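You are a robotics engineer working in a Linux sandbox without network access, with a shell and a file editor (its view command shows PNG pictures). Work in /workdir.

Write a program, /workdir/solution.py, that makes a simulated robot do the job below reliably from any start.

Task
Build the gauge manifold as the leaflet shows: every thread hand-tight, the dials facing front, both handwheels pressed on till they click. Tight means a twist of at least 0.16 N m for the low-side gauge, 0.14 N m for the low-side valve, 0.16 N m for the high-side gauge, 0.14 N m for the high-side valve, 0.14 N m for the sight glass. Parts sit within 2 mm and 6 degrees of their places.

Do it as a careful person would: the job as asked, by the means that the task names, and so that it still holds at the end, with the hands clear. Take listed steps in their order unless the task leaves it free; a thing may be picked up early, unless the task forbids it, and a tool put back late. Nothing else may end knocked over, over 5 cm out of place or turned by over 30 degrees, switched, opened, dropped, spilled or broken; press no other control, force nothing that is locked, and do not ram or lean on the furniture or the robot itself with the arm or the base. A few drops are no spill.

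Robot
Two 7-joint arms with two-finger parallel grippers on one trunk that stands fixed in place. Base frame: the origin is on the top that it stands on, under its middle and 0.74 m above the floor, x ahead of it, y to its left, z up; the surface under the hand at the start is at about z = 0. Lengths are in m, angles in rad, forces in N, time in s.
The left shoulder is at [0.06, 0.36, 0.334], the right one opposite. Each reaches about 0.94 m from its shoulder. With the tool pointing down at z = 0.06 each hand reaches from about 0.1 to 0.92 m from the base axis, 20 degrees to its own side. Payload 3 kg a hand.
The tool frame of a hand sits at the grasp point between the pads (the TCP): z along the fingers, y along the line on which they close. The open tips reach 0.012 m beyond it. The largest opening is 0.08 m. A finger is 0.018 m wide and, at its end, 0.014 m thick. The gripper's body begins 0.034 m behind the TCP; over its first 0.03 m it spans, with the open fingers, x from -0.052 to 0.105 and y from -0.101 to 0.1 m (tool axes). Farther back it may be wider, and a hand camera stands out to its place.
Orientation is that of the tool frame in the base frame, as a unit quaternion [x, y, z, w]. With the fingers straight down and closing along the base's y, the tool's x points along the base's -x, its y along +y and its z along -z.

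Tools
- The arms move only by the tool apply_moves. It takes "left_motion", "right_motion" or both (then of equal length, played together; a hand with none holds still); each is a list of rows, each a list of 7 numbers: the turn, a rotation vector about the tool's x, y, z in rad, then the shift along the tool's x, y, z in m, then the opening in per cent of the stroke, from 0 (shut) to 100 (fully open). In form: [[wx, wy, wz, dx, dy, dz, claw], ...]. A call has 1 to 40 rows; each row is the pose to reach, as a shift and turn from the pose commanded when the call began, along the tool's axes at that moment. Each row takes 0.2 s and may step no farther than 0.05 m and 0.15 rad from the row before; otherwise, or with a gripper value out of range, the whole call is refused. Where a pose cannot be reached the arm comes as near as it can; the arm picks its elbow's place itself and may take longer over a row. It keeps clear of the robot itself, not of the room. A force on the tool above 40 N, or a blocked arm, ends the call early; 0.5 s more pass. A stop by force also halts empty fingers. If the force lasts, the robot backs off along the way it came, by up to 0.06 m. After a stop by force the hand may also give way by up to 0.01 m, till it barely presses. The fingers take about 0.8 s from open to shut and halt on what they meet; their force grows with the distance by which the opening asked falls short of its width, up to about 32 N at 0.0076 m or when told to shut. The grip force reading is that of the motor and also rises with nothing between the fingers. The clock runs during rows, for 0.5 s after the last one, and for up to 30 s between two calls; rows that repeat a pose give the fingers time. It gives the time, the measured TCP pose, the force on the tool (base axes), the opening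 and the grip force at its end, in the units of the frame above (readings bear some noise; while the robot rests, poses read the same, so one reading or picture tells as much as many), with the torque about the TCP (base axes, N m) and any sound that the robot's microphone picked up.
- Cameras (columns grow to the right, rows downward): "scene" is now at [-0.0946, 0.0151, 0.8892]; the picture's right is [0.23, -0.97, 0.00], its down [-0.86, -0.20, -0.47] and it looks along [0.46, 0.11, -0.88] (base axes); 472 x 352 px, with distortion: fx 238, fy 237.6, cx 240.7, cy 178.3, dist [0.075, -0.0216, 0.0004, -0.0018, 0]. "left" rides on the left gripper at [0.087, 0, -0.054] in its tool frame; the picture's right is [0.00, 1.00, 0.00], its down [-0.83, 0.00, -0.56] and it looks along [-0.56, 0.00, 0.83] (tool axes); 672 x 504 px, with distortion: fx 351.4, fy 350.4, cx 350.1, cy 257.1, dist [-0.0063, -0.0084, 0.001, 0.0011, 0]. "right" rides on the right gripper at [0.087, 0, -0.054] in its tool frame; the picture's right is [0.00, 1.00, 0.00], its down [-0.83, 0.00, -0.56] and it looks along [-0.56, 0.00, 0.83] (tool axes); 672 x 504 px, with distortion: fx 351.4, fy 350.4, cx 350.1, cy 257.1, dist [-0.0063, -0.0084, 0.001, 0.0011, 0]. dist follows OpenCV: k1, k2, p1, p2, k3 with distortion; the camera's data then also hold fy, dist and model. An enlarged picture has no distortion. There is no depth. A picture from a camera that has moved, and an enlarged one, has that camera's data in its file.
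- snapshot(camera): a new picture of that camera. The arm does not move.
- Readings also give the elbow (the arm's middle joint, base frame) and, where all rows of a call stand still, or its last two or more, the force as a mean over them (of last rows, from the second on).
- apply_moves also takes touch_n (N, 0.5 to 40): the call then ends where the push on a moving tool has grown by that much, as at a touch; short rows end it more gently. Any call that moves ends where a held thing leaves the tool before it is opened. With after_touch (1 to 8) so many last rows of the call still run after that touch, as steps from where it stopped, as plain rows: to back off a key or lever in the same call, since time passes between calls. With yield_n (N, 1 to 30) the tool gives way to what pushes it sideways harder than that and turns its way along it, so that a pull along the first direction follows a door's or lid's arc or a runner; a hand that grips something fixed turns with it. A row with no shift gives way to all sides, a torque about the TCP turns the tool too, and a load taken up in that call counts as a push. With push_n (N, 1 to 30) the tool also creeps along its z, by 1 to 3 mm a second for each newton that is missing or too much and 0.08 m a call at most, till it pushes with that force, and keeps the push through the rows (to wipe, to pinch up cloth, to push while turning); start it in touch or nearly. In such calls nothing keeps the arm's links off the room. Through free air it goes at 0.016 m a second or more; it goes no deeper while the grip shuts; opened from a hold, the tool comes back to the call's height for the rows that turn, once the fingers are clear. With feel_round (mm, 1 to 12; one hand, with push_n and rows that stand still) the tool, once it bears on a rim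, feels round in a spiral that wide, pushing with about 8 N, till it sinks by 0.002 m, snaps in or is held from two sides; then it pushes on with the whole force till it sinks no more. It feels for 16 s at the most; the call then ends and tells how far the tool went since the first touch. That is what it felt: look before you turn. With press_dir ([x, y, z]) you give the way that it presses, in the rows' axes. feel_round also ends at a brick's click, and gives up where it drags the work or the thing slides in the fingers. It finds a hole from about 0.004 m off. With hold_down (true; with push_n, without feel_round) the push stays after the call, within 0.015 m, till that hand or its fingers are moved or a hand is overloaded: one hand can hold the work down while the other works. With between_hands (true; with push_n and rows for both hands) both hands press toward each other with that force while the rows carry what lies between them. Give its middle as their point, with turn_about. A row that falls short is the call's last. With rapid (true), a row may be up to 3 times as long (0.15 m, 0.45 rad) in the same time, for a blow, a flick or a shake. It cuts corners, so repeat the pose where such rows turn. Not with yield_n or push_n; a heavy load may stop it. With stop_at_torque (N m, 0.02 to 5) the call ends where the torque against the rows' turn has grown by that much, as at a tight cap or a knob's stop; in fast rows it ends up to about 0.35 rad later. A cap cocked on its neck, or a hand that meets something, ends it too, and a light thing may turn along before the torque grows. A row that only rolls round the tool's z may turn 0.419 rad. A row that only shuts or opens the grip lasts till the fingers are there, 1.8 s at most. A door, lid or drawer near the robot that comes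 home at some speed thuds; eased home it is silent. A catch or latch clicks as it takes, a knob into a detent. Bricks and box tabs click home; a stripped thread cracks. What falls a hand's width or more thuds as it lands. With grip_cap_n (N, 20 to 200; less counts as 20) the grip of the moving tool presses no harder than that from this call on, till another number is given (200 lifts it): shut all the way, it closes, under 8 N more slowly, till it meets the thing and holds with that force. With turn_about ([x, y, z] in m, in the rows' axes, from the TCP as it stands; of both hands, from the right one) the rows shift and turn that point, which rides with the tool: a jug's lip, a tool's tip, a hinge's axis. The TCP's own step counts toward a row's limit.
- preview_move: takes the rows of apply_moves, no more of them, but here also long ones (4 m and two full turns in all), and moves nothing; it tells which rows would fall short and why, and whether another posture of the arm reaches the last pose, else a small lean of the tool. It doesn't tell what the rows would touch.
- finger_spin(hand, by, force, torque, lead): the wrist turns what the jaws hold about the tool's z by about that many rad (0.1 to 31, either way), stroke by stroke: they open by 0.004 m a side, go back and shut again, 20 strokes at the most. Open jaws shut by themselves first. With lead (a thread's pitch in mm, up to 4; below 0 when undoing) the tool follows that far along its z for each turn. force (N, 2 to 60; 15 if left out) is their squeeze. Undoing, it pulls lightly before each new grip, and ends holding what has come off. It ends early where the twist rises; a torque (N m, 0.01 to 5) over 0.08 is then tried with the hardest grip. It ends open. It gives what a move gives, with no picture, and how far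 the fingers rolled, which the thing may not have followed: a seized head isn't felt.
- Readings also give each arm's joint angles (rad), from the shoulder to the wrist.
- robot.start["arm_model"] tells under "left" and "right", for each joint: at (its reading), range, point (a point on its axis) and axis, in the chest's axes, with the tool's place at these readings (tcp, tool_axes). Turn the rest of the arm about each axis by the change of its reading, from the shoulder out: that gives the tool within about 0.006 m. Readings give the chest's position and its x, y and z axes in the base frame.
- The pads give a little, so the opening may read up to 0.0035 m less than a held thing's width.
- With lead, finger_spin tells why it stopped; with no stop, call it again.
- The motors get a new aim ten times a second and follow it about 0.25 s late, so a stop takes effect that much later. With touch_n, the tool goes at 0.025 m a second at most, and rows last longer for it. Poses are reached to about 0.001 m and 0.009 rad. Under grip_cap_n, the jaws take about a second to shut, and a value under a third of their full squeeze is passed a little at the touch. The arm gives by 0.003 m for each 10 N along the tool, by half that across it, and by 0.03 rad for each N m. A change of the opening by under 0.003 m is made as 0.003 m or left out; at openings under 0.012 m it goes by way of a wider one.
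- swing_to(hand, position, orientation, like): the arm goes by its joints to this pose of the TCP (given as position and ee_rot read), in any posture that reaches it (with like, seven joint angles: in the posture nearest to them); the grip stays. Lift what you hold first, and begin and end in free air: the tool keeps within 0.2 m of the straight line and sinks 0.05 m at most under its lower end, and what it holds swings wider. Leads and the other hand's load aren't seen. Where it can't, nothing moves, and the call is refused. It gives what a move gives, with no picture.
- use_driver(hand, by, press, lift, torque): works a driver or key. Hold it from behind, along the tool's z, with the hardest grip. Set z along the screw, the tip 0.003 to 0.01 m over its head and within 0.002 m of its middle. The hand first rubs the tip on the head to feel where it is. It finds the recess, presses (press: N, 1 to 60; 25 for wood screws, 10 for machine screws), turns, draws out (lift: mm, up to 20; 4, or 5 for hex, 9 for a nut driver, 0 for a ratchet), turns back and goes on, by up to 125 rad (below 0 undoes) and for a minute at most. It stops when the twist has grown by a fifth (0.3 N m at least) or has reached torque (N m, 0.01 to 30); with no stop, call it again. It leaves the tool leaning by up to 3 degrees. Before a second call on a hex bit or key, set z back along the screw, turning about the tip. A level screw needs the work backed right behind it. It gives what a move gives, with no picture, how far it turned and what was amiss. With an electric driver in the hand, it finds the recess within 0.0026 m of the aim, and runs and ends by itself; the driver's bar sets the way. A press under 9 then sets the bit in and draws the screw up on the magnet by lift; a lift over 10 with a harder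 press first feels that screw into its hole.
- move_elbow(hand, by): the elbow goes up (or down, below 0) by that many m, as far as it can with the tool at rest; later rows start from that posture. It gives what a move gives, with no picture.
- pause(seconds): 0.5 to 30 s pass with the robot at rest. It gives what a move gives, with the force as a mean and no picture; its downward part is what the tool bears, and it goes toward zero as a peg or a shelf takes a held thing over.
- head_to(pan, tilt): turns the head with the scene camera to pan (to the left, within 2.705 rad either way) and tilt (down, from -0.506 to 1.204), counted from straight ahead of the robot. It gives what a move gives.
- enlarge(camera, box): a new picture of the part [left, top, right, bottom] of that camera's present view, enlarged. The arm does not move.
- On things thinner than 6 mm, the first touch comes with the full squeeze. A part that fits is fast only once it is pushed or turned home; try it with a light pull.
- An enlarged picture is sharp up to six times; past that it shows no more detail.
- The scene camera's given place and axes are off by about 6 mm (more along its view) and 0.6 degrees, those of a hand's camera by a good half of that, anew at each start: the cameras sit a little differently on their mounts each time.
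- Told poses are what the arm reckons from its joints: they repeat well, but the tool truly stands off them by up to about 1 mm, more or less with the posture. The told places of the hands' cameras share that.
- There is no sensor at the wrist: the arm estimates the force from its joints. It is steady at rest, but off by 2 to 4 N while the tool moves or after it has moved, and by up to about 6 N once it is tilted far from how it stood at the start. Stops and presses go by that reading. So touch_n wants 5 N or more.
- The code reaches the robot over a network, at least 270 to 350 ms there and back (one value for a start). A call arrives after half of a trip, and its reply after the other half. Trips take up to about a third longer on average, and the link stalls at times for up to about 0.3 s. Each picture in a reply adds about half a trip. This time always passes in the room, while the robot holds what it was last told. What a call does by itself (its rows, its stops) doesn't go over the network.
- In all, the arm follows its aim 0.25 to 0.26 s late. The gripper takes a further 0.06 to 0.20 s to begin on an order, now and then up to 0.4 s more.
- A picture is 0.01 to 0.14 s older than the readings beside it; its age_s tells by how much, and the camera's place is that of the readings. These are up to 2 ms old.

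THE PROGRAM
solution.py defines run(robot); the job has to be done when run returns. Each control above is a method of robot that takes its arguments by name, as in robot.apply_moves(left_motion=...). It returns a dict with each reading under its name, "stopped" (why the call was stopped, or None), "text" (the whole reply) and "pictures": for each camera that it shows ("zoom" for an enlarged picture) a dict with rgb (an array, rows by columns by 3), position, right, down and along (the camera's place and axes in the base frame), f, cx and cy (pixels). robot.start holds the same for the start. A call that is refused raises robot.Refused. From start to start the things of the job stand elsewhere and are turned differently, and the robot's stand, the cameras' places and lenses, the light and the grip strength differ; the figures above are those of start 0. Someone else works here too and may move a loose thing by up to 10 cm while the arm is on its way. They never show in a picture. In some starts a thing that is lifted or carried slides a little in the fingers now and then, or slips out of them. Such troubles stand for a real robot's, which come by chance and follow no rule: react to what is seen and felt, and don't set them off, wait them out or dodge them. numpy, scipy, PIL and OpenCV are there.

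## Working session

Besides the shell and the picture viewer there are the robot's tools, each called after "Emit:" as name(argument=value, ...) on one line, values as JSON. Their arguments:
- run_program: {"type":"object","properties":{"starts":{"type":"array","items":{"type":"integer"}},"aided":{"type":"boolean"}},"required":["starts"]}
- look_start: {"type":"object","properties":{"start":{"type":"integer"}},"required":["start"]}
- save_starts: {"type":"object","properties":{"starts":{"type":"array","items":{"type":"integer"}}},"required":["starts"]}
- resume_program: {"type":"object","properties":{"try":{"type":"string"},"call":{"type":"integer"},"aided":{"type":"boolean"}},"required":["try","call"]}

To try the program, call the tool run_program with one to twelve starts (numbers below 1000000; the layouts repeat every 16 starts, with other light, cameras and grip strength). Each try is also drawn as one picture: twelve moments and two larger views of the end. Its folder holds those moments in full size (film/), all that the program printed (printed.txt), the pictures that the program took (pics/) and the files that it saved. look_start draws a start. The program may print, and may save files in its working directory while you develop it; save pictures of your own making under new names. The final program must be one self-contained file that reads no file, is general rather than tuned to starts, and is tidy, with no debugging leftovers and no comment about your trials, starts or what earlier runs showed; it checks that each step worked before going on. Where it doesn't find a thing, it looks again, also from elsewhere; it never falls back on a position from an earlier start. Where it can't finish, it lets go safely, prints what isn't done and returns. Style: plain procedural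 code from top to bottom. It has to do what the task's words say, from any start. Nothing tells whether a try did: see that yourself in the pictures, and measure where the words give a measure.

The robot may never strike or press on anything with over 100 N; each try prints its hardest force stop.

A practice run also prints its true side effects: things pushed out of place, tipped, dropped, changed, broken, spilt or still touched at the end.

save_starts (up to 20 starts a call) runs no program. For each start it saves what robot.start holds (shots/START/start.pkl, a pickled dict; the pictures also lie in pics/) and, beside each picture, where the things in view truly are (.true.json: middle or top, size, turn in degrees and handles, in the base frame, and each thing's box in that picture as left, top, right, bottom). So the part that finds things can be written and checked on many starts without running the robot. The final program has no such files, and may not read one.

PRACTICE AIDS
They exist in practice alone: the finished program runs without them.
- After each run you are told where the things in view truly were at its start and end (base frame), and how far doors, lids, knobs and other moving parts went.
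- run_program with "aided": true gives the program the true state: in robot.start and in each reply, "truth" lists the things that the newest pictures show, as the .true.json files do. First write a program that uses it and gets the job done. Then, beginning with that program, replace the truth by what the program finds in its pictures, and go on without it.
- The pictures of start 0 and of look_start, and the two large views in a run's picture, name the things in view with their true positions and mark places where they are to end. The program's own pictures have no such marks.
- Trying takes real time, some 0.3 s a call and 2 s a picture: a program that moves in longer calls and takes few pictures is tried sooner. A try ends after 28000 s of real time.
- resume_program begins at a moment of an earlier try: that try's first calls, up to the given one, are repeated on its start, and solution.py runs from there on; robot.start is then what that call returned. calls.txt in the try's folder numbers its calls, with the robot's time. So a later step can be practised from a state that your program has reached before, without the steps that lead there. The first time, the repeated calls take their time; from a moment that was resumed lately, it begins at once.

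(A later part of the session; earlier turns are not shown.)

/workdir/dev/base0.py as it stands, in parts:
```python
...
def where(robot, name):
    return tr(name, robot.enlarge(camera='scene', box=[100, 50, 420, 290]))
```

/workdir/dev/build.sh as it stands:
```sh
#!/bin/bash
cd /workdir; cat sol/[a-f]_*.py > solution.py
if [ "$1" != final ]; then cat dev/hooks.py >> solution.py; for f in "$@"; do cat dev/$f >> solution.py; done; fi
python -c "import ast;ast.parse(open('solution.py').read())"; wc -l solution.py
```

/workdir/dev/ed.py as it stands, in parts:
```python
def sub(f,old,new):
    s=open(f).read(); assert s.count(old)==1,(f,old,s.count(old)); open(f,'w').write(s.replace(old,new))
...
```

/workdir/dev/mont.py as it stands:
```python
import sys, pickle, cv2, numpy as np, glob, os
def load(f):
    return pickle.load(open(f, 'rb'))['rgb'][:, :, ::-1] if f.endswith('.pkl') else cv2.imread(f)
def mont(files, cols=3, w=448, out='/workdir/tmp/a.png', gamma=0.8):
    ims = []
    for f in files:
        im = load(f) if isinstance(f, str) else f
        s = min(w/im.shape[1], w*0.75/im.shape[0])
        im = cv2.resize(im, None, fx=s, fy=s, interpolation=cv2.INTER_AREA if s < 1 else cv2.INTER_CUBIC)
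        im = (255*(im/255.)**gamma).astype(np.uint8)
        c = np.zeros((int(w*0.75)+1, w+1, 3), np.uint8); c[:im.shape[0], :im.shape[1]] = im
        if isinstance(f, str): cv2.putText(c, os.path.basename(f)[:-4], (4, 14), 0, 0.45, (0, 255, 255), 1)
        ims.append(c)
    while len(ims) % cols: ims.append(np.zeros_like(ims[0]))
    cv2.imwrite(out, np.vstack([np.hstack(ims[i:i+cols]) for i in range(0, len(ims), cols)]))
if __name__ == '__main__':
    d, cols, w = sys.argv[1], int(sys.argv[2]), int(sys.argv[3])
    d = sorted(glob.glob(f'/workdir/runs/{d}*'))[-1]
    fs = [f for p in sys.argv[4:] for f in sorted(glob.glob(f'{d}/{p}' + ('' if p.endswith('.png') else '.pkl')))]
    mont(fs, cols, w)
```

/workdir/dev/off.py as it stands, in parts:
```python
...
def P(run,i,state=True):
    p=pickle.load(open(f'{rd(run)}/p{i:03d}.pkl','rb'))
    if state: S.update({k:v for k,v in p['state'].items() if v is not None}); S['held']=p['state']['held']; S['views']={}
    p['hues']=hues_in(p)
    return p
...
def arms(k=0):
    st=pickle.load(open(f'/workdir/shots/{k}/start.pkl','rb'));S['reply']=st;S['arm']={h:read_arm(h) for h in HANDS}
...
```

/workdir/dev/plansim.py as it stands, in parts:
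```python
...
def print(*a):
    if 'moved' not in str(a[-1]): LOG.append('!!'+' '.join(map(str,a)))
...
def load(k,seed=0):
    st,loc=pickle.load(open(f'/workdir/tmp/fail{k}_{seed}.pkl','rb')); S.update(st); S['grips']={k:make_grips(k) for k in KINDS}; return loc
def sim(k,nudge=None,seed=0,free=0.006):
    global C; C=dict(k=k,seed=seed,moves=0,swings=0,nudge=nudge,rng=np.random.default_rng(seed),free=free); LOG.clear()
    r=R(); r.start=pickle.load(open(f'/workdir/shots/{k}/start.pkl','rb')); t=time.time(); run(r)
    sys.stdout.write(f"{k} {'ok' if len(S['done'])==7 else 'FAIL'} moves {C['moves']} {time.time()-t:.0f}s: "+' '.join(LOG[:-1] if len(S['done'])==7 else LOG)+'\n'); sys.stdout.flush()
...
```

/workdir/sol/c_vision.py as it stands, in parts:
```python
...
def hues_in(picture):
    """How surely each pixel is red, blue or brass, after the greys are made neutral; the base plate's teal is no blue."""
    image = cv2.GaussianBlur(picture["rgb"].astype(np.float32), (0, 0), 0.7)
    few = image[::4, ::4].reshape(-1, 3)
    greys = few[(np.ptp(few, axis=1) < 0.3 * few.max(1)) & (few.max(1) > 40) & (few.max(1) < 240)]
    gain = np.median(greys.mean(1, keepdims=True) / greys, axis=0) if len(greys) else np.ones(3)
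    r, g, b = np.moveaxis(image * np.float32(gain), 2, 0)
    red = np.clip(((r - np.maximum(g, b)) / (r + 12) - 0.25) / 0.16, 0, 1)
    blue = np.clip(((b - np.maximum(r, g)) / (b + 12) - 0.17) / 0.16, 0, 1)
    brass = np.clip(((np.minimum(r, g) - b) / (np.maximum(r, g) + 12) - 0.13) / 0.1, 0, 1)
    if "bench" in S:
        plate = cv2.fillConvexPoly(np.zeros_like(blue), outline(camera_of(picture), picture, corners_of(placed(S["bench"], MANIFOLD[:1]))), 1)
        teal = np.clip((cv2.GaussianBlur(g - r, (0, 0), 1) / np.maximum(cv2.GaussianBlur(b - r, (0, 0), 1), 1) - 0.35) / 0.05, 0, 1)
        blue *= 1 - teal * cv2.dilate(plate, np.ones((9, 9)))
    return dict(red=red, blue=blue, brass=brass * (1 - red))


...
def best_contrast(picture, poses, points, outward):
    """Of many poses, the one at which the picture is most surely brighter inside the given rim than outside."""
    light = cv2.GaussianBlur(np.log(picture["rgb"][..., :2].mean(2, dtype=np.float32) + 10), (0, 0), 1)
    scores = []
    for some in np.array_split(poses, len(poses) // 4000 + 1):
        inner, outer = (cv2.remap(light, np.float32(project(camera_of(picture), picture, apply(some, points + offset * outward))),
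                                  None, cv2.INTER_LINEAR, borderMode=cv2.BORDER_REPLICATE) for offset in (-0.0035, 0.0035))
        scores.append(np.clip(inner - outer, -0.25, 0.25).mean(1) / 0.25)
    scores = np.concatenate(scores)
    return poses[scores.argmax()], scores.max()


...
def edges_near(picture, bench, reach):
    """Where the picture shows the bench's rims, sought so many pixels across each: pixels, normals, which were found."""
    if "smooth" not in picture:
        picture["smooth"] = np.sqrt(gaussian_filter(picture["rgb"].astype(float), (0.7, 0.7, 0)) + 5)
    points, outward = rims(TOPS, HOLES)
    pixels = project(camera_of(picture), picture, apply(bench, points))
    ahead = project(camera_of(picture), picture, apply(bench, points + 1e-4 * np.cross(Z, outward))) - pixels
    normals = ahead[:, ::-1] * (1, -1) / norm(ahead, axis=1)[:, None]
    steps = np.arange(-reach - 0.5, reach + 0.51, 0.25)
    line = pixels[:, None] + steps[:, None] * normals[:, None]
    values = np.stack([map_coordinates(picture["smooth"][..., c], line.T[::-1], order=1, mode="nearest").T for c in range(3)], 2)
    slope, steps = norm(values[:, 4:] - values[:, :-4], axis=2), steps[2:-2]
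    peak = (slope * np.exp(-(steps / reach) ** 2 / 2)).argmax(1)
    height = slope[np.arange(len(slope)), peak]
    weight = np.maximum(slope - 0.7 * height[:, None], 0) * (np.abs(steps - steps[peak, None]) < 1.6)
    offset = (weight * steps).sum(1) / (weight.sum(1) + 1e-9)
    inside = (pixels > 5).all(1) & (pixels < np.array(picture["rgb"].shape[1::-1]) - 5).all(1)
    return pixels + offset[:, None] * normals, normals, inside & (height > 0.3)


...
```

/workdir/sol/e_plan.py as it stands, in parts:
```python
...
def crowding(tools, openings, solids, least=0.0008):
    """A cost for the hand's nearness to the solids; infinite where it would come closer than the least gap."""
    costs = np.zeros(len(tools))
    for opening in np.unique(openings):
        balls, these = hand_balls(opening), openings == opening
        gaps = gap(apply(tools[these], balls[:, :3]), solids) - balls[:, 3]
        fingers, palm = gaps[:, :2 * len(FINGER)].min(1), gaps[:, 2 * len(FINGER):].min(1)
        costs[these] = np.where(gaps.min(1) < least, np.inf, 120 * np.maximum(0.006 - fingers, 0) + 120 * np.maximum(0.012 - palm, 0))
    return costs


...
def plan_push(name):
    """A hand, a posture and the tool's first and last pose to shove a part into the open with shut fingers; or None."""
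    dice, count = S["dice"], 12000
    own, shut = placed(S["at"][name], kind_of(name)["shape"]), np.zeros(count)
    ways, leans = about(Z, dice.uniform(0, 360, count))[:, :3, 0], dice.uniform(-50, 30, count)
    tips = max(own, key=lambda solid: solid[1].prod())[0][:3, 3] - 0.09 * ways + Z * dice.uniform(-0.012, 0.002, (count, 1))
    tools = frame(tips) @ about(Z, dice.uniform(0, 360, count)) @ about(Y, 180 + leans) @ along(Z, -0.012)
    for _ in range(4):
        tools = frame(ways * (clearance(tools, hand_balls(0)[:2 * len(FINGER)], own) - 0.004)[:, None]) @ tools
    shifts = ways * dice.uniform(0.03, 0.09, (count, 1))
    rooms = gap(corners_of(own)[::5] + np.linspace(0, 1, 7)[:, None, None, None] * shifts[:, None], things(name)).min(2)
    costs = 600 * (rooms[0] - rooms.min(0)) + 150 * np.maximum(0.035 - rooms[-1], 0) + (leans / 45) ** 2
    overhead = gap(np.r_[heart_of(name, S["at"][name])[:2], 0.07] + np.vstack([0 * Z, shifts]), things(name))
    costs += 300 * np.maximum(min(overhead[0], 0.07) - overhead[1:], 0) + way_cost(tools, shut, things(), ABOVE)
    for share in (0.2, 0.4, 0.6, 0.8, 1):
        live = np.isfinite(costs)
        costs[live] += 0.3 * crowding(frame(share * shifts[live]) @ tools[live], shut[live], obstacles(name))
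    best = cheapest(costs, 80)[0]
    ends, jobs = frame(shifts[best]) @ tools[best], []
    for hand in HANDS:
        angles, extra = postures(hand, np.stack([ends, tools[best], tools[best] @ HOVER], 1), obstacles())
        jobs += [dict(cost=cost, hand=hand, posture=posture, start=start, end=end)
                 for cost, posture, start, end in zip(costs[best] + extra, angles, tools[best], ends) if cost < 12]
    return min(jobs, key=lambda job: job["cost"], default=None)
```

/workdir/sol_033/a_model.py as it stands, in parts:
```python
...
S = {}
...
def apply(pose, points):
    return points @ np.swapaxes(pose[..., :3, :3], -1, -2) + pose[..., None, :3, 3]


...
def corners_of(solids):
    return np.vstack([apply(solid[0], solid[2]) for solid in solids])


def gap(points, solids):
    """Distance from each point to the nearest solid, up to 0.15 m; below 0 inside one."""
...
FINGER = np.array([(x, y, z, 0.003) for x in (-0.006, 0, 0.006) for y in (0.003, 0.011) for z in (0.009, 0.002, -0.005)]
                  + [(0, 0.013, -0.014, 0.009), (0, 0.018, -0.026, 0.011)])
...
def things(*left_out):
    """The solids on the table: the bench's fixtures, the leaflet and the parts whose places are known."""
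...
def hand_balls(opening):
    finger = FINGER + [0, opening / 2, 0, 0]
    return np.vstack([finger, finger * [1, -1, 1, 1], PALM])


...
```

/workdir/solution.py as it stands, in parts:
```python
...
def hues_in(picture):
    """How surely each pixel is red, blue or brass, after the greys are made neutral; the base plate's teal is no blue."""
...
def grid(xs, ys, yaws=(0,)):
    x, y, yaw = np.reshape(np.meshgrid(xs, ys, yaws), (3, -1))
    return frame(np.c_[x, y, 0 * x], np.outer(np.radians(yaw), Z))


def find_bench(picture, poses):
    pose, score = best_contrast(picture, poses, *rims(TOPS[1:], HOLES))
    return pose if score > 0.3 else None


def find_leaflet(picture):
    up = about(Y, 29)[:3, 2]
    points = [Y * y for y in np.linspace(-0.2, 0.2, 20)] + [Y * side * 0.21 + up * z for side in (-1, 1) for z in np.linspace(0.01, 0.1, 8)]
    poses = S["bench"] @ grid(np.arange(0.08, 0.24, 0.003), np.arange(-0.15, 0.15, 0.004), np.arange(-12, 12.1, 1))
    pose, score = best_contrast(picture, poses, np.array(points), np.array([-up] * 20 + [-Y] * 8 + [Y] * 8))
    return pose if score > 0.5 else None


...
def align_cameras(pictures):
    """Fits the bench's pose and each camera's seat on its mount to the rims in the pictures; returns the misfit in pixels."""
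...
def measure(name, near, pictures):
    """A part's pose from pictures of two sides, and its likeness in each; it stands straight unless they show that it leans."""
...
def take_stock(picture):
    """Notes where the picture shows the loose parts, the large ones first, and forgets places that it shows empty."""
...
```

```bash
cd /workdir && cat dev/off.py dev/hooks.py dev/sim.sh; ls dev tmp | head -120; cat runs/035_start103/pics/056_zoom.json
```

```text
"""offline access to the solution's functions with a saved picture's state"""
import glob, pickle, sys, time
exec(''.join(open(f).read() for f in sorted(glob.glob('/workdir/sol/[a-f]_*.py'))))
sys.path.insert(0,'/workdir/dev')
from mont import mont
np.set_printoptions(precision=4, suppress=True, linewidth=170)
def rd(run): return f'/workdir/runs/{run}' if glob.glob(f'/workdir/runs/{run}') else sorted(glob.glob(f'/workdir/runs/{run}*'))[-1]
def P(run,i,state=True):
    p=pickle.load(open(f'{rd(run)}/p{i:03d}.pkl','rb'))
    if state: S.update({k:v for k,v in p['state'].items() if v is not None}); S['held']=p['state']['held']; S['views']={}
    p['hues']=hues_in(p)
    return p
def over(p,name=None,pose=None,k=1):
    im=np.ascontiguousarray(p['rgb'][:,:,::-1]).copy()
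    for n,q in ([(name,pose)] if name else S['at'].items()):
        for s in placed(q,kind_of(n)['shape']): cv2.polylines(im,[cv2.convexHull(np.int32(project(camera_of(p),p,apply(s[0],s[2]))*8))],True,(0,255,0),k,cv2.LINE_AA,3)
    return im
def pieceim(pc,name,pose):
    m=draw(pc,name,pose,floor_under(name,pose)); out=[]
    for c in (0,1): out.append(np.dstack([1-pc['trust'][c],m[c],pc['seen'][c]]))
    return cv2.resize((np.hstack(out)*255).astype(np.uint8),None,fx=3,fy=3,interpolation=cv2.INTER_NEAREST)
def arms(k=0):
    st=pickle.load(open(f'/workdir/shots/{k}/start.pkl','rb'));S['reply']=st;S['arm']={h:read_arm(h) for h in HANDS}
    S.update(doubt=0,tried=[],dice=np.random.default_rng(0),parked=set(HANDS),grips={k:make_grips(k) for k in KINDS})


# ======== development hooks ========
import pickle as _pk, time as _tm, sys as _sys
np.set_printoptions(precision=4, suppress=True, linewidth=170)
_D = dict(n=0, pics=0, truth={}, cpu=0)
_print = print
def _log(*a):
    with open('log.txt', 'a') as f: _print(f"[{S['reply']['time_s']:.0f}s #{_D['n']}]", *a, file=f)
def print(*a):
    _log('!!', *a)
    if _sys.exc_info()[1] is not None and not isinstance(_sys.exc_info()[1], Setback):
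        import traceback; _log('!!!! BUG', traceback.format_exc()); _print('BUG', traceback.format_exc())
    if len(a) == 1: _print(*a)
_call = call
def call(control, **k):
    _D['n'] += 1
    q0 = joints(k['hand']) if control == 'swing_to' else None
    try: r = _call(control, **k)
    except Refusal as e:
        _D['n'] -= 1; _log('  REFUSED', e, 'from', joints(k['hand']) if 'hand' in k else '', tool(k['hand'])[:3,3] if 'hand' in k else '', 'to', k.get('like'), k.get('position')); raise
    for t in r.get('truth') or []: _D['truth'][t['name']] = t
    if q0 is not None and (r.get('stopped') or np.abs(joints(k['hand']) - k['like']).max() > 0.12):
        _log('  SWING off', k['hand'], q0.round(2), 'like', np.round(k['like'], 2), 'got', joints(k['hand']).round(2))
    heard = [l for l in r['text'].splitlines() if 'heard' in l]
    if r.get('stopped') or heard or 'feel_round' in k:
        h = k.get('hand') or ('left' if 'left_motion' in k else 'right')
        _log('  stop', control, {a: b for a, b in k.items() if a in ('touch_n', 'push_n', 'feel_round', 'stop_at_torque')}, str(r['stopped']).split(':')[-1][:60], heard, 'z', r[h+'_position'][2], 'w', r[h+'_gripper_width'], 'F', r[h+'_wrist_force'])
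    return r
_photo = photograph
def photograph(*a, **k):
    p = _photo(*a, **k); _D['pics'] += 1; p['id'] = _D['pics']; p['truth'] = dict(_D['truth'])
    st = {k: S.get(k) for k in ('bench', 'leaflet', 'at', 'fix', 'held', 'done', 'mount')}
    _pk.dump(dict({k: v for k, v in p.items() if k != 'hues'}, state=st, q={h: joints(h) for h in HANDS}, tools={h: tool(h) for h in HANDS}), open(f"p{_D['pics']:03d}.pkl", 'wb'))
    return p
def _err(name, pose):
    t = _D['truth'].get(name); s = f"at {heart_of(name, pose)} tilt {tilt_of(pose):.0f}"
    return s + (f" ERR {((heart_of(name, pose) - t['centre'])*1000).round(1)} ttilt {t['tilt']} tyaw {t['yaw']}" if t else '') + f" yaw {yaw_of(pose):.0f}"
def _wrap(fn, say):
    def w(*a, **k):
        t = _tm.process_time(); r = fn(*a, **k); m = say(r, *a)
        if m is not None: _log(fn.__name__, m, f'cpu {_tm.process_time()-t:.1f}')
        return r
    globals()[fn.__name__] = w
_wrap(align_cameras, lambda r, p: f"misfit {r:.2f} bench {S['bench'][:3,3]} yaw {yaw_of(S['bench']):.2f} " + ' '.join(f"{c} {(np.r_[f[:3,3], turn_of(f)]*1000).round(1)}" for c, f in S['fix'].items()))
_wrap(find_leaflet, lambda r, p: 'None' if r is None else f"{r[:3,3]} {yaw_of(r):.1f}")
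_wrap(take_stock, lambda r, p: f"p{p['id']}" + ''.join(f"\n      {n} {_err(n, q)}" for n, q in S['at'].items() if n not in S['views'] and (n not in _D['truth'] or norm(heart_of(n, q) - _D['truth'][n]['centre']) > 0.005)) + ''.join(f' MISSING {n}' for n in PARTS if n not in S['at']))
_wrap(measure, lambda r, n, near, p: f"{n} p{_D['pics']} scores {np.round(r[1],2)} " + _err(n, r[0]))
_wrap(glance, lambda r, h, n, *a: f"{n} p{_D['pics']} {r[1]:.2f} " + _err(n, r[0]) + f" moved {((heart_of(n, r[0])-heart_of(n, a[0]))*1000).round(1)}")
_wrap(plan, lambda r, n, s, p: None if r is None else f"{n} {r['hand']} cost {r['cost']:.1f} lean {180-tilt_of(r.get('start',r['goal']@r['grip']['pose'])):.0f}/{180-tilt_of(r['goal'] @ r['grip']['pose']):.0f} across {r['grip']['across']} open {r['grip']['opening']:.3f} gc {r['grip']['cost']:.1f} goal {r['goal'][:3,3]} {tilt_of(r['goal']):.0f}")
_wrap(plan_push, lambda r, n: f"{n} None" if r is None else f"{n} {r['hand']} cost {r['cost']:.1f} lean {180-tilt_of(r['start']):.0f} from {r['start'][:3,3]} by {(r['end']-r['start'])[:2,3]}")
_wrap(plan_over, lambda r, n, *a: f"{n} {r[0]} sweep {np.degrees(r[3]):.0f}")
_wrap(pick_up, lambda r, n, j: f"{n} p{_D['pics']} scores {np.round(_D['sc'],2)} w {width(j['hand'])}")
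_wrap(lower_into, lambda r, g, d: f"{r} depth {g[2,3]+d-(tool(S['held']['hand']) @ S['held']['pose'])[2,3]:.4f} off {(((tool(S['held']['hand']) @ S['held']['pose'])[:2,3]-g[:2,3])*1000).round(1)}")
_wrap(screw_in, lambda r, n: f"{n} turned {S['turned'][n]/2/PI:.2f}")
_wrap(install, lambda r, n: f"{n} DONE")
_refine = refine
def refine(*a, **k):
    r = _refine(*a, **k); _D['po'], _D['sc'] = r; return r
#!/bin/bash
cd /workdir; export OMP_NUM_THREADS=1 OPENBLAS_NUM_THREADS=1; python dev/plansim.py "range(8)" $1 > tmp/s1.txt 2>&1 &  python dev/plansim.py "range(8,16)" $1 > tmp/s2.txt 2>&1; wait
cat tmp/s1.txt tmp/s2.txt | python -c "
import sys,re
for l in sys.stdin: print(re.sub(r'(!![^!]*)\1+',r'\1x',l.rstrip().replace('-side',''))[:330])"
dev:
base0.py
build.sh
cal0.npy
col.py
drop.sh
dropsim.py
e1.py
e2.py
e3.py
e4.py
ed.py
fit1.py
fit2.py
geo.py
hooks.py
mont.py
off.py
ov.py
ov2.py
plansim.py
pr.sh
reg.py
reg.sh
sim.sh
t1.py
t10.py
t2.py
t3.py
t4.py
t5.py
t6.py
t7.py
t8.py
t9.py
t_arm.py
tri.py
x1.py
x2.py
x3.py
x5.py
x6.py

tmp:
a.png
b.png
d.txt
d0.txt
d1.txt
e.py
fail0_0.pkl
fail11_0.pkl
fail4_0.pkl
fail8_0.pkl
fail9_0.pkl
first.py
g.txt
g0.txt
g1.txt
k0.txt
k1.txt
keep
m0.png
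m1.png
o1.txt
o2.txt
q.py
q2.py
r.sh
s1.txt
s2.txt
sol_bak1
stock.py
t.py
v.py
v1.py
v2.py
v3.py
v4.py
v5.py
v6.py
v7.py
v8.py
w.py
{"position": [0.53, -0.056, 0.2557], "right": [0.5011, -0.8654, 0.0009], "down": [-0.7164, -0.4143, 0.5613], "along": [-0.4854, -0.2819, -0.8276], "f": 840.6, "cx": 372.8, "cy": 258.1, "age_s": 0.04}
```

```bash
cd /workdir && cat > tmp/mem.py <<'E'
import tracemalloc, resource, sys
__name__='x'
exec(open('/workdir/dev/plansim.py').read())
PEAK={}
def wrapm(fn):
    def w(*a,**k):
        base=tracemalloc.get_traced_memory()[0]; outer=tracemalloc.get_traced_memory()[1]; tracemalloc.reset_peak()
        r=fn(*a,**k); p=tracemalloc.get_traced_memory()[1]-base
        PEAK[fn.__name__]=max(PEAK.get(fn.__name__,0),p); return r
    globals()[fn.__name__]=w
sys.stdout.write(f'rss after imports {resource.getrusage(0).ru_maxrss/1024:.0f} MB\n')
for f in (make_grips,place_costs,way_cost,find_route,plan_push,postures,try_reach,viewpoints,spare_places): wrapm(f)
tracemalloc.start()
for k in (7,11): sim(k)
sys.stdout.write(str({k:round(v/2**20) for k,v in PEAK.items()})+f' rss {resource.getrusage(0).ru_maxrss/1024:.0f} MB; grips '+str({k:len(g['cost']) for k,g in S['grips'].items()})+'\n')
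E
OMP_NUM_THREADS=1 OPENBLAS_NUM_THREADS=1 python tmp/mem.py
```

```text
rss after imports 100 MB
7 ok moves 10 63s: glass>M(0.9) Lvalve>M(3.1) Hvalve>table(4.6) Hvalve>M(2.4) sw60 Lwheel>M(1.0) Hwheel>M(1.3) Lgauge>table(5.0) Lgauge>rack(2.6) Lgauge>M(0.9) Hgauge>M(0.2)
11 ok moves 10 59s: glass>M(0.9) Lvalve>table(8.5) Lvalve>M(5.3) sw60 Hvalve>table(7.2) Hvalve>M(3.1) sw60 Lwheel>M(1.2) Hwheel>M(1.2) Lgauge>rack(1.6) Lgauge>M(0.3) Hgauge>M(0.6)
{'make_grips': 201, 'postures': 6, 'find_route': 2, 'spare_places': 1, 'way_cost': 50, 'place_costs': 28, 'try_reach': 6, 'viewpoints': 2} rss 369 MB; grips {'glass': 28296, 'valve': 30816, 'wheel': 28584, 'gauge': 3816}
```

```bash
cd /workdir && cat > tmp/mem2.py <<'E'
import tracemalloc, resource, sys
exec(open('/workdir/dev/off.py').read())
arms(0)
def m(label,f):
    tracemalloc.start(); r=f(); print(label, round(tracemalloc.get_traced_memory()[1]/2**20),'MB  kept',round(tracemalloc.get_traced_memory()[0]/2**20),' rss',resource.getrusage(0).ru_maxrss//1024); tracemalloc.stop(); return r
print('rss',resource.getrusage(0).ru_maxrss//1024)
P('034_start50',12)
p=pickle.load(open(rd('034_start50')+'/p001.pkl','rb')); print(p['rgb'].shape)
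p['hues']=m('hues',lambda:hues_in(p))
m('find_bench',lambda:find_bench(p, grid(np.arange(0.15, 0.5, 0.003), np.arange(-0.25, 0.35, 0.003))))
m('leaflet',lambda:find_leaflet(p))
S['at']={};S['done']=set()
m('stock',lambda:take_stock(p))
ps=[P('034_start50',i,False) for i in range(2,10)]
m('align',lambda:align_cameras(ps+[p]))
a,b=P('034_start50',11),P('034_start50',12)
for n in ('low-side gauge',): m('measure',lambda:measure(n,S['at'][n],[a,b]))
E
OMP_NUM_THREADS=1 OPENBLAS_NUM_THREADS=1 python tmp/mem2.py; sed -n 745,778p solution.py
```

```text
rss 349
(684, 1309, 3)
hues 46 MB  kept 10  rss 349
find_bench 69 MB  kept 3  rss 349
leaflet 29 MB  kept 12  rss 349
stock 14 MB  kept 0  rss 349
align 105 MB  kept 83  rss 349
measure 5 MB  kept 0  rss 349

    values = np.zeros(6)
    for blur in (5, 2.5, 1.2):
        now = misfit(values, blur)
        for _ in range(6):
            slopes = np.transpose([misfit(values + unit, blur) - now for unit in np.diag(units)])
            step = -np.linalg.solve(slopes.T @ slopes + 1e-3 * np.eye(6), slopes.T @ now)
            trials = [(values + share * step * units, misfit(values + share * step * units, blur)) for share in (0.5, 1, 2)]
            best, then = min(trials, key=lambda trial: trial[1] @ trial[1])
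            gained = 1 - (then @ then) / (now @ now + 1e-9)
            if gained > 0:
                values, now = best, then
            if gained < 0.01:
                break
    return posed(values), [likeness(piece, name, posed(values)) for piece in pieces]


def intrusion(name, pose, fixtures):
    """How much deeper than a fit's error the part would reach into these fixtures of the bench, unless it stands in a hole."""
    depth = -gap(apply(inv(S["bench"]) @ pose, corners_of(kind_of(name)["shape"])), fixtures).min()
    return max(depth - 0.003, 0) * (floor_under(name, pose) < 0)


def mismatches(name, near, pictures, poses):
    """How badly each pose explains all that the pictures show near the part; brass counts most, and so does reaching into the bench."""
    pieces = [cut_out(picture, name, near, 1.1 * kind_of(name)["size"] + 0.025, 80) for picture in pictures]
    totals = []
    for pose in poses:
        lacks = [(draw(piece, name, pose, floor_under(name, pose)) - piece["seen"], piece["trust"]) for piece in pieces]
        wrong = sum(np.maximum(-trust * lack, (0.3 + 0.2 * trust) * lack).sum((1, 2)) for lack, trust in lacks)
        totals.append(wrong @ (1, 3) + 2e4 * intrusion(name, pose, MANIFOLD + RACKS + ROOM[:1]))
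    return np.array(totals)
```

```bash
cd /workdir && cat dev/ed.py; for r in 109 122; do echo == $r; awk '{$1="";$2="";$3=""; print}' runs/035_start$r/calls.txt | sort | uniq -c; ls runs/035_start$r runs/035_start$r/film; done; grep -n -i -E 'force|stop' runs/035_start122/calls.txt | head
```

```text
def sub(f,old,new):
    s=open(f).read(); assert s.count(old)==1,(f,old,s.count(old)); open(f,'w').write(s.replace(old,new))
def between(f,a,b,new):
    s=open(f).read(); i=s.index(a); j=s.index(b,i); open(f,'w').write(s[:i]+new+s[j:])
A,B,C,D,E,F=['/workdir/sol/'+n+'.py' for n in 'a_model b_arm c_vision d_look e_plan f_task'.split()]
== 109
    318    apply_moves
    139    enlarge
      7    finger_spin
    120    swing_to
runs/035_start109:
calls.txt
film
film.png
pics
printed.txt
solution.py

runs/035_start109/film:
00_0s.png
01_44s.png
02_89s.png
03_147s.png
04_204s.png
05_285s.png
06_443s.png
07_610s.png
08_805s.png
09_942s.png
10_1102s.png
11_1224s.png
== 122
    280    apply_moves
    131    enlarge
      7    finger_spin
    107    swing_to
runs/035_start122:
calls.txt
film
film.png
pics
printed.txt
solution.py

runs/035_start122/film:
00_0s.png
01_45s.png
02_73s.png
03_135s.png
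04_192s.png
05_278s.png
06_349s.png
07_487s.png
08_670s.png
09_872s.png
10_987s.png
11_1098s.png
```

View /workdir/runs/035_start122/film.png

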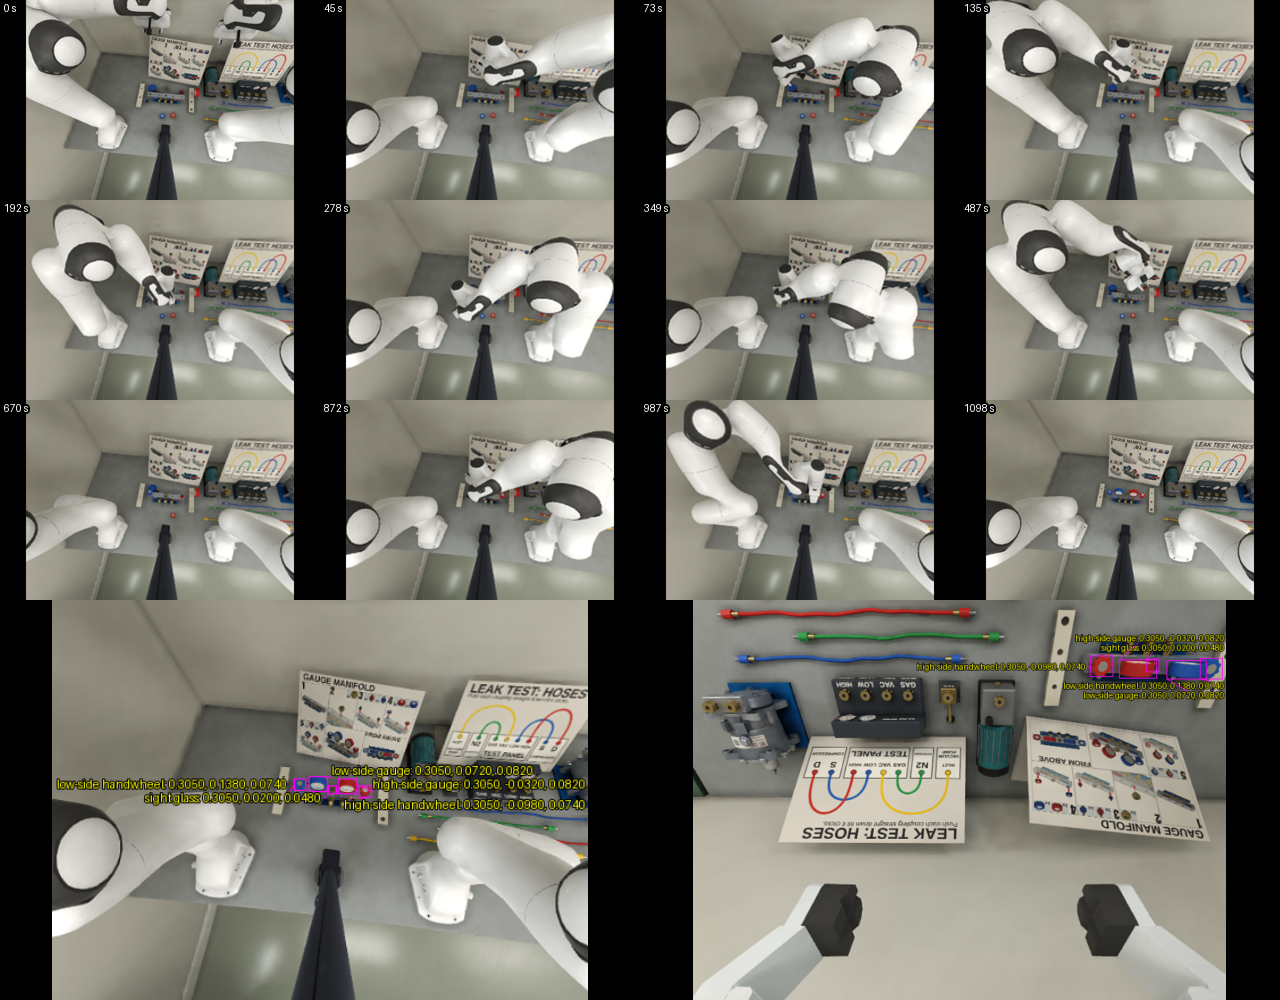

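View /workdir/runs/035_start109/film.png

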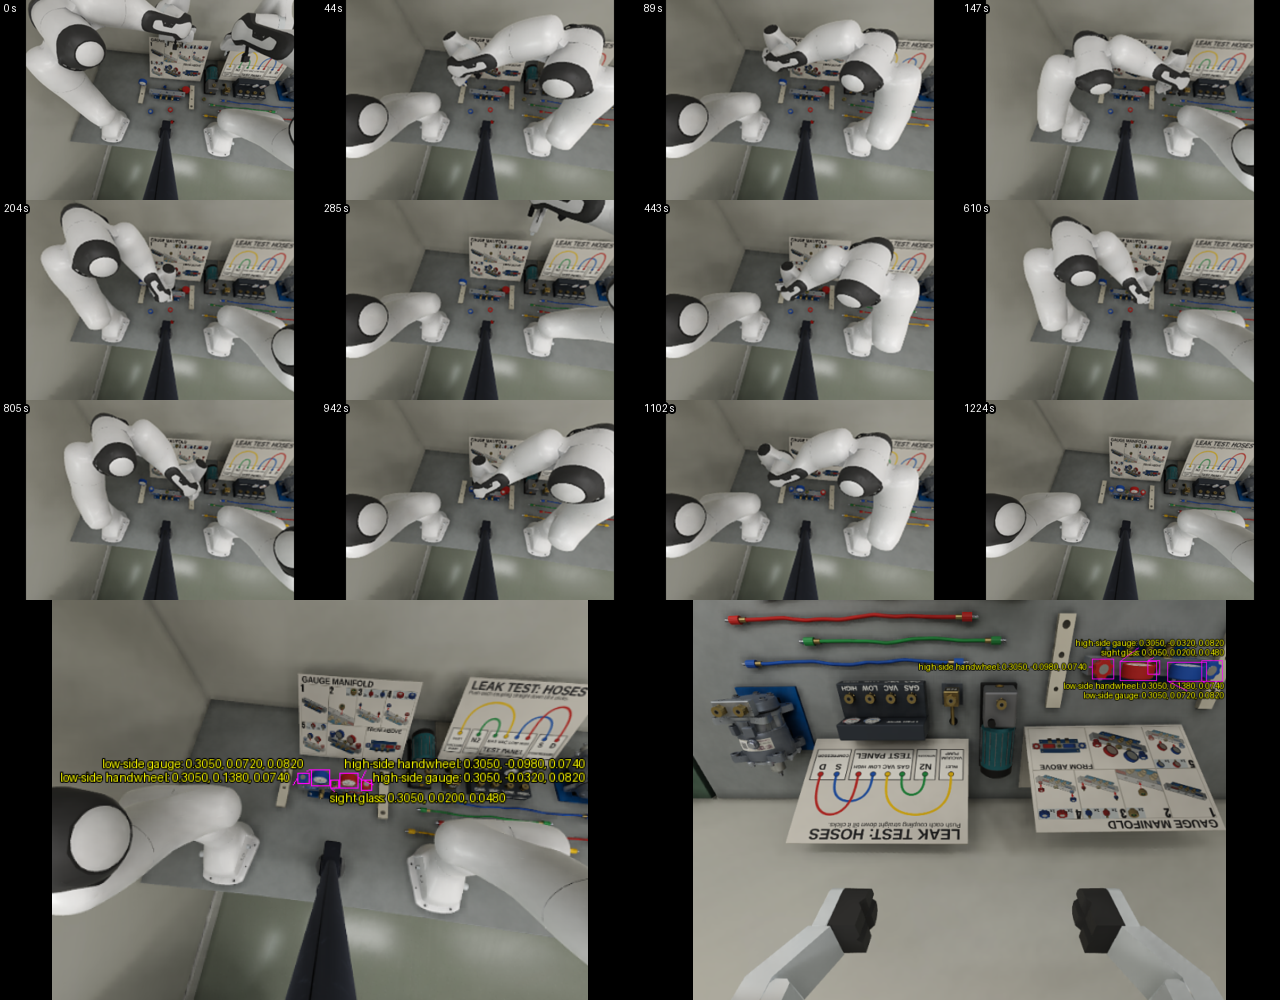

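```bash
cd /workdir && cp -r sol sol_035 && cat > tmp/e.py <<'E'
exec(open('/workdir/dev/ed.py').read())
sub(E,'''        balls, these = hand_balls(opening), openings == opening
        gaps = gap(apply(tools[these], balls[:, :3]), solids) - balls[:, 3]
        fingers, palm = gaps[:, :2 * len(FINGER)].min(1), gaps[:, 2 * len(FINGER):].min(1)
        costs[these] = np.where(gaps.min(1) < least, np.inf, 120 * np.maximum(0.006 - fingers, 0) + 120 * np.maximum(0.012 - palm, 0))
''','''        balls, rows = hand_balls(opening), np.flatnonzero(openings == opening)
        for these in np.array_split(rows, len(rows) // 500 + 1):
            gaps = gap(apply(tools[these], balls[:, :3]), solids) - balls[:, 3]
            fingers, palm = gaps[:, :2 * len(FINGER)].min(1), gaps[:, 2 * len(FINGER):].min(1)
            costs[these] = np.where(gaps.min(1) < least, np.inf, 120 * (np.maximum(0.006 - fingers, 0) + np.maximum(0.012 - palm, 0)))
''')
sub(C,'picture["rgb"].astype(float)','picture["rgb"].astype(np.float32)')
sub(C,'len(poses) // 4000 + 1','len(poses) // 1000 + 1')
sub(E,'''    rooms = gap(corners_of(own)[::5] + np.linspace(0, 1, 7)[:, None, None, None] * shifts[:, None], things(name)).min(2)
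''','''    rooms = np.array([gap(corners_of(own)[::5] + share * shifts[:, None], things(name)).min(1) for share in np.linspace(0, 1, 7)])
''')
E
python tmp/e.py && export OMP_NUM_THREADS=1 OPENBLAS_NUM_THREADS=1 && (python tmp/mem.py & python tmp/mem2.py; wait)
```

```text
rss 144
(684, 1309, 3)
hues 46 MB  kept 10  rss 165
find_bench 22 MB  kept 3  rss 165
leaflet 25 MB  kept 12  rss 184
stock 14 MB  kept 0  rss 184
align 54 MB  kept 41  rss 237
measure 5 MB  kept 0  rss 241
rss after imports 99 MB
7 ok moves 10 64s: glass>M(0.9) Lvalve>M(3.1) Hvalve>table(4.6) Hvalve>M(2.4) sw60 Lwheel>M(1.0) Hwheel>M(1.3) Lgauge>table(5.0) Lgauge>rack(2.6) Lgauge>M(0.9) Hgauge>M(0.2)
11 ok moves 10 60s: glass>M(0.9) Lvalve>table(8.5) Lvalve>M(5.3) sw60 Hvalve>table(7.2) Hvalve>M(3.1) sw60 Lwheel>M(1.2) Hwheel>M(1.2) Lgauge>rack(1.6) Lgauge>M(0.3) Hgauge>M(0.6)
{'make_grips': 30, 'postures': 6, 'find_route': 2, 'spare_places': 1, 'way_cost': 10, 'place_costs': 17, 'try_reach': 6, 'viewpoints': 2} rss 159 MB; grips {'glass': 28296, 'valve': 30816, 'wheel': 28584, 'gauge': 3816}
```

```bash
cd /workdir && dev/build.sh && (nohup sh -c 'for i in $(seq 1 400); do ps -eo rss,cmd --sort=-rss | head -4 | tail -3 | awk "{printf \"%d \", \$1/1024}"; free -m | awk "/Mem/{print \$3}"; sleep 5; done' > tmp/memlog.txt 2>&1 &)
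```

```text
1769 solution.py
```

Emit:
run_program(starts=[122,109,108,107,111,103], aided=true)

```text
start 122: the program ran to its end; ended at 1090 s after 523 calls; force stops 1, the hardest at 71 N; side effects: none; picture: runs/036_start122/film.png
truly, at the start (base frame, m): sight glass middle [0.389, 0.022, 0.011], turned -121.0 degrees; low-side valve middle [0.26, 0.164, 0.011], turned 77.0 degrees; high-side valve middle [0.367, -0.1, 0.011], turned 56.0 degrees; low-side handwheel middle [0.155, 0.032, 0.008], turned -101.0 degrees; high-side handwheel middle [0.168, -0.045, 0.008], turned -159.0 degrees; low-side gauge middle [0.363, 0.119, 0.019], turned 150.0 degrees; high-side gauge middle [0.344, -0.203, 0.046], turned -176.0 degrees; leaflet middle [0.556, -0.036, 0.133], turned -97.0 degrees; hose chart middle [0.589, -0.6, 0.133], turned -90.0 degrees; blue coupling middle [0.302, -0.413, 0.008], turned -173.0 degrees; green coupling middle [0.257, -0.328, 0.008], turned -173.0 degrees
truly, at the end (base frame, m): sight glass middle [0.305, 0.02, 0.048], turned -175.0 degrees; high-side valve middle [0.305, -0.098, 0.056], turned 50.0 degrees; low-side handwheel middle [0.305, 0.138, 0.074], turned -113.0 degrees; high-side handwheel middle [0.305, -0.098, 0.074], turned 133.0 degrees; low-side gauge middle [0.305, 0.072, 0.082], turned -89.0 degrees; high-side gauge middle [0.305, -0.032, 0.082], turned -89.0 degrees
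The gauge manifold is built.

start 109: the program ran to its end; ended at 1290 s after 620 calls; force stops 1, the hardest at 40 N; side effects: none; picture: runs/036_start109/film.png
truly, at the start (base frame, m): sight glass middle [0.295, -0.268, 0.011], turned -24.0 degrees; low-side valve middle [0.367, 0.046, 0.011], turned 153.0 degrees; high-side valve middle [0.089, -0.036, 0.011], turned 111.0 degrees; low-side handwheel middle [0.15, 0.127, 0.008], turned -100.0 degrees; high-side handwheel middle [0.18, -0.019, 0.008], turned -130.0 degrees; low-side gauge middle [0.36, 0.215, 0.052], turned -90.0 degrees; high-side gauge middle [0.358, -0.111, 0.013], turned -1.0 degrees; leaflet middle [0.55, -0.029, 0.133], turned -89.0 degrees; blue coupling middle [0.302, -0.413, 0.008], turned -173.0 degrees; green coupling middle [0.257, -0.328, 0.008], turned -173.0 degrees; hose chart middle [0.589, -0.6, 0.133], turned -90.0 degrees; yellow coupling middle [0.167, -0.283, 0.008], turned -173.0 degrees
truly, at the end (base frame, m): sight glass middle [0.305, 0.02, 0.048], turned -167.0 degrees; high-side valve middle [0.305, -0.098, 0.056], turned 51.0 degrees; low-side handwheel middle [0.305, 0.138, 0.074], turned -110.0 degrees; high-side handwheel middle [0.305, -0.098, 0.074], turned -56.0 degrees; low-side gauge middle [0.305, 0.072, 0.082], turned -89.0 degrees; high-side gauge middle [0.305, -0.032, 0.082], turned -89.0 degrees
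The gauge manifold is built.

start 108: the program ran to its end; ended at 1017 s after 496 calls; force stops 0; side effects: none; picture: runs/036_start108/film.png
truly, at the start (base frame, m): sight glass middle [0.212, -0.149, 0.011], turned -130.0 degrees; low-side valve middle [0.258, 0.204, 0.011], turned -156.0 degrees; high-side valve middle [0.288, 0.076, 0.011], turned -153.0 degrees; low-side handwheel middle [0.204, 0.087, 0.008], turned -69.0 degrees; high-side handwheel middle [0.246, -0.053, 0.008], turned 85.0 degrees; low-side gauge middle [0.425, 0.177, 0.014], turned 98.0 degrees; high-side gauge middle [0.415, -0.051, 0.013], turned -40.0 degrees; leaflet middle [0.616, 0.007, 0.133], turned -93.0 degrees; hose chart middle [0.639, -0.55, 0.133], turned -90.0 degrees; blue coupling middle [0.352, -0.363, 0.008], turned -173.0 degrees; green coupling middle [0.307, -0.278, 0.008], turned -173.0 degrees
truly, at the end (base frame, m): sight glass middle [0.355, 0.07, 0.048], turned -29.0 degrees; high-side valve middle [0.355, -0.048, 0.056], turned 47.0 degrees; low-side handwheel middle [0.355, 0.188, 0.074], turned -90.0 degrees; high-side handwheel middle [0.355, -0.048, 0.074], turned 92.0 degrees; low-side gauge middle [0.355, 0.122, 0.082], turned -89.0 degrees; high-side gauge middle [0.355, 0.018, 0.082], turned -89.0 degrees
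The gauge manifold is built.

start 107: the program ran to its end; ended at 1135 s after 598 calls; force stops 2, the hardest at 56 N; side effects: none; picture: runs/036_start107/film.png
truly, at the start (base frame, m): sight glass middle [0.334, 0.068, 0.011], turned 170.0 degrees; low-side valve middle [0.065, 0.127, 0.011], turned -87.0 degrees; high-side valve middle [0.12, 0.059, 0.011], turned 170.0 degrees; low-side handwheel middle [0.156, 0.173, 0.008], turned 159.0 degrees; high-side handwheel middle [0.146, -0.02, 0.008], turned 14.0 degrees; low-side gauge middle [0.295, 0.28, 0.046], turned -54.0 degrees; high-side gauge middle [0.31, -0.075, 0.052], turned -90.0 degrees; leaflet middle [0.5, 0.193, 0.133], turned -91.0 degrees; green coupling middle [0.207, -0.227, 0.008], turned -173.0 degrees; blue coupling middle [0.252, -0.312, 0.008], turned -173.0 degrees; hose chart middle [0.539, -0.5, 0.133], turned -90.0 degrees
truly, at the end (base frame, m): sight glass middle [0.255, 0.12, 0.048], turned -9.0 degrees; high-side valve middle [0.255, 0.002, 0.056], turned 34.0 degrees; low-side handwheel middle [0.255, 0.238, 0.074], turned 47.0 degrees; high-side handwheel middle [0.255, 0.002, 0.074], turned -25.0 degrees; low-side gauge middle [0.255, 0.172, 0.082], turned -89.0 degrees; high-side gauge middle [0.255, 0.068, 0.082], turned -89.0 degrees
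The gauge manifold is built.

start 111: the program ran to its end; ended at 1392 s after 656 calls; force stops 0; side effects: none; picture: runs/036_start111/film.png
truly, at the start (base frame, m): sight glass middle [0.315, -0.217, 0.011], turned 59.0 degrees; low-side valve middle [0.446, 0.083, 0.011], turned 1.0 degrees; high-side valve middle [0.251, 0.152, 0.011], turned -179.0 degrees; low-side handwheel middle [0.131, 0.122, 0.008], turned -162.0 degrees; high-side handwheel middle [0.209, 0.02, 0.008], turned 59.0 degrees; low-side gauge middle [0.409, 0.381, 0.013], turned 113.0 degrees; high-side gauge middle [0.41, -0.125, 0.052], turned -90.0 degrees; leaflet middle [0.621, 0.112, 0.133], turned -93.0 degrees; hose chart middle [0.639, -0.55, 0.133], turned -90.0 degrees; blue coupling middle [0.352, -0.363, 0.008], turned -173.0 degrees; green coupling middle [0.307, -0.278, 0.008], turned -173.0 degrees
truly, at the end (base frame, m): sight glass middle [0.355, 0.07, 0.048], turned 118.0 degrees; low-side valve middle [0.355, 0.188, 0.056], turned 80.0 degrees; high-side valve middle [0.355, -0.048, 0.056], turned 51.0 degrees; low-side handwheel middle [0.355, 0.188, 0.074], turned 160.0 degrees; high-side handwheel middle [0.355, -0.048, 0.074], turned 112.0 degrees; low-side gauge middle [0.355, 0.122, 0.082], turned -89.0 degrees; high-side gauge middle [0.355, 0.018, 0.082], turned -89.0 degrees
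The gauge manifold is built.

start 103: the program ran to its end; ended at 1066 s after 526 calls; force stops 0; side effects: none; picture: runs/036_start103/film.png
truly, at the start (base frame, m): sight glass middle [0.471, 0.068, 0.011], turned 120.0 degrees; low-side valve middle [0.191, 0.088, 0.011], turned -85.0 degrees; high-side valve middle [0.295, -0.068, 0.011], turned 141.0 degrees; low-side handwheel middle [0.213, 0.182, 0.008], turned 93.0 degrees; high-side handwheel middle [0.216, -0.023, 0.008], turned -13.0 degrees; low-side gauge middle [0.406, 0.309, 0.013], turned -118.0 degrees; high-side gauge middle [0.41, -0.125, 0.052], turned -90.0 degrees; leaflet middle [0.615, 0.124, 0.133], turned -88.0 degrees; blue coupling middle [0.352, -0.362, 0.008], turned -173.0 degrees; green coupling middle [0.307, -0.277, 0.008], turned -173.0 degrees; red coupling middle [0.262, -0.342, 0.008], turned -173.0 degrees; yellow coupling middle [0.217, -0.232, 0.008], turned -173.0 degrees; hose chart middle [0.639, -0.55, 0.133], turned -90.0 degrees
truly, at the end (base frame, m): sight glass middle [0.355, 0.07, 0.048], turned 173.0 degrees; high-side valve middle [0.355, -0.048, 0.056], turned -128.0 degrees; low-side handwheel middle [0.355, 0.188, 0.074], turned 38.0 degrees; high-side handwheel middle [0.355, -0.048, 0.074], turned 39.0 degrees; low-side gauge middle [0.355, 0.122, 0.082], turned -89.0 degrees; high-side gauge middle [0.355, 0.018, 0.082], turned -89.0 degrees
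The gauge manifold is built.
```

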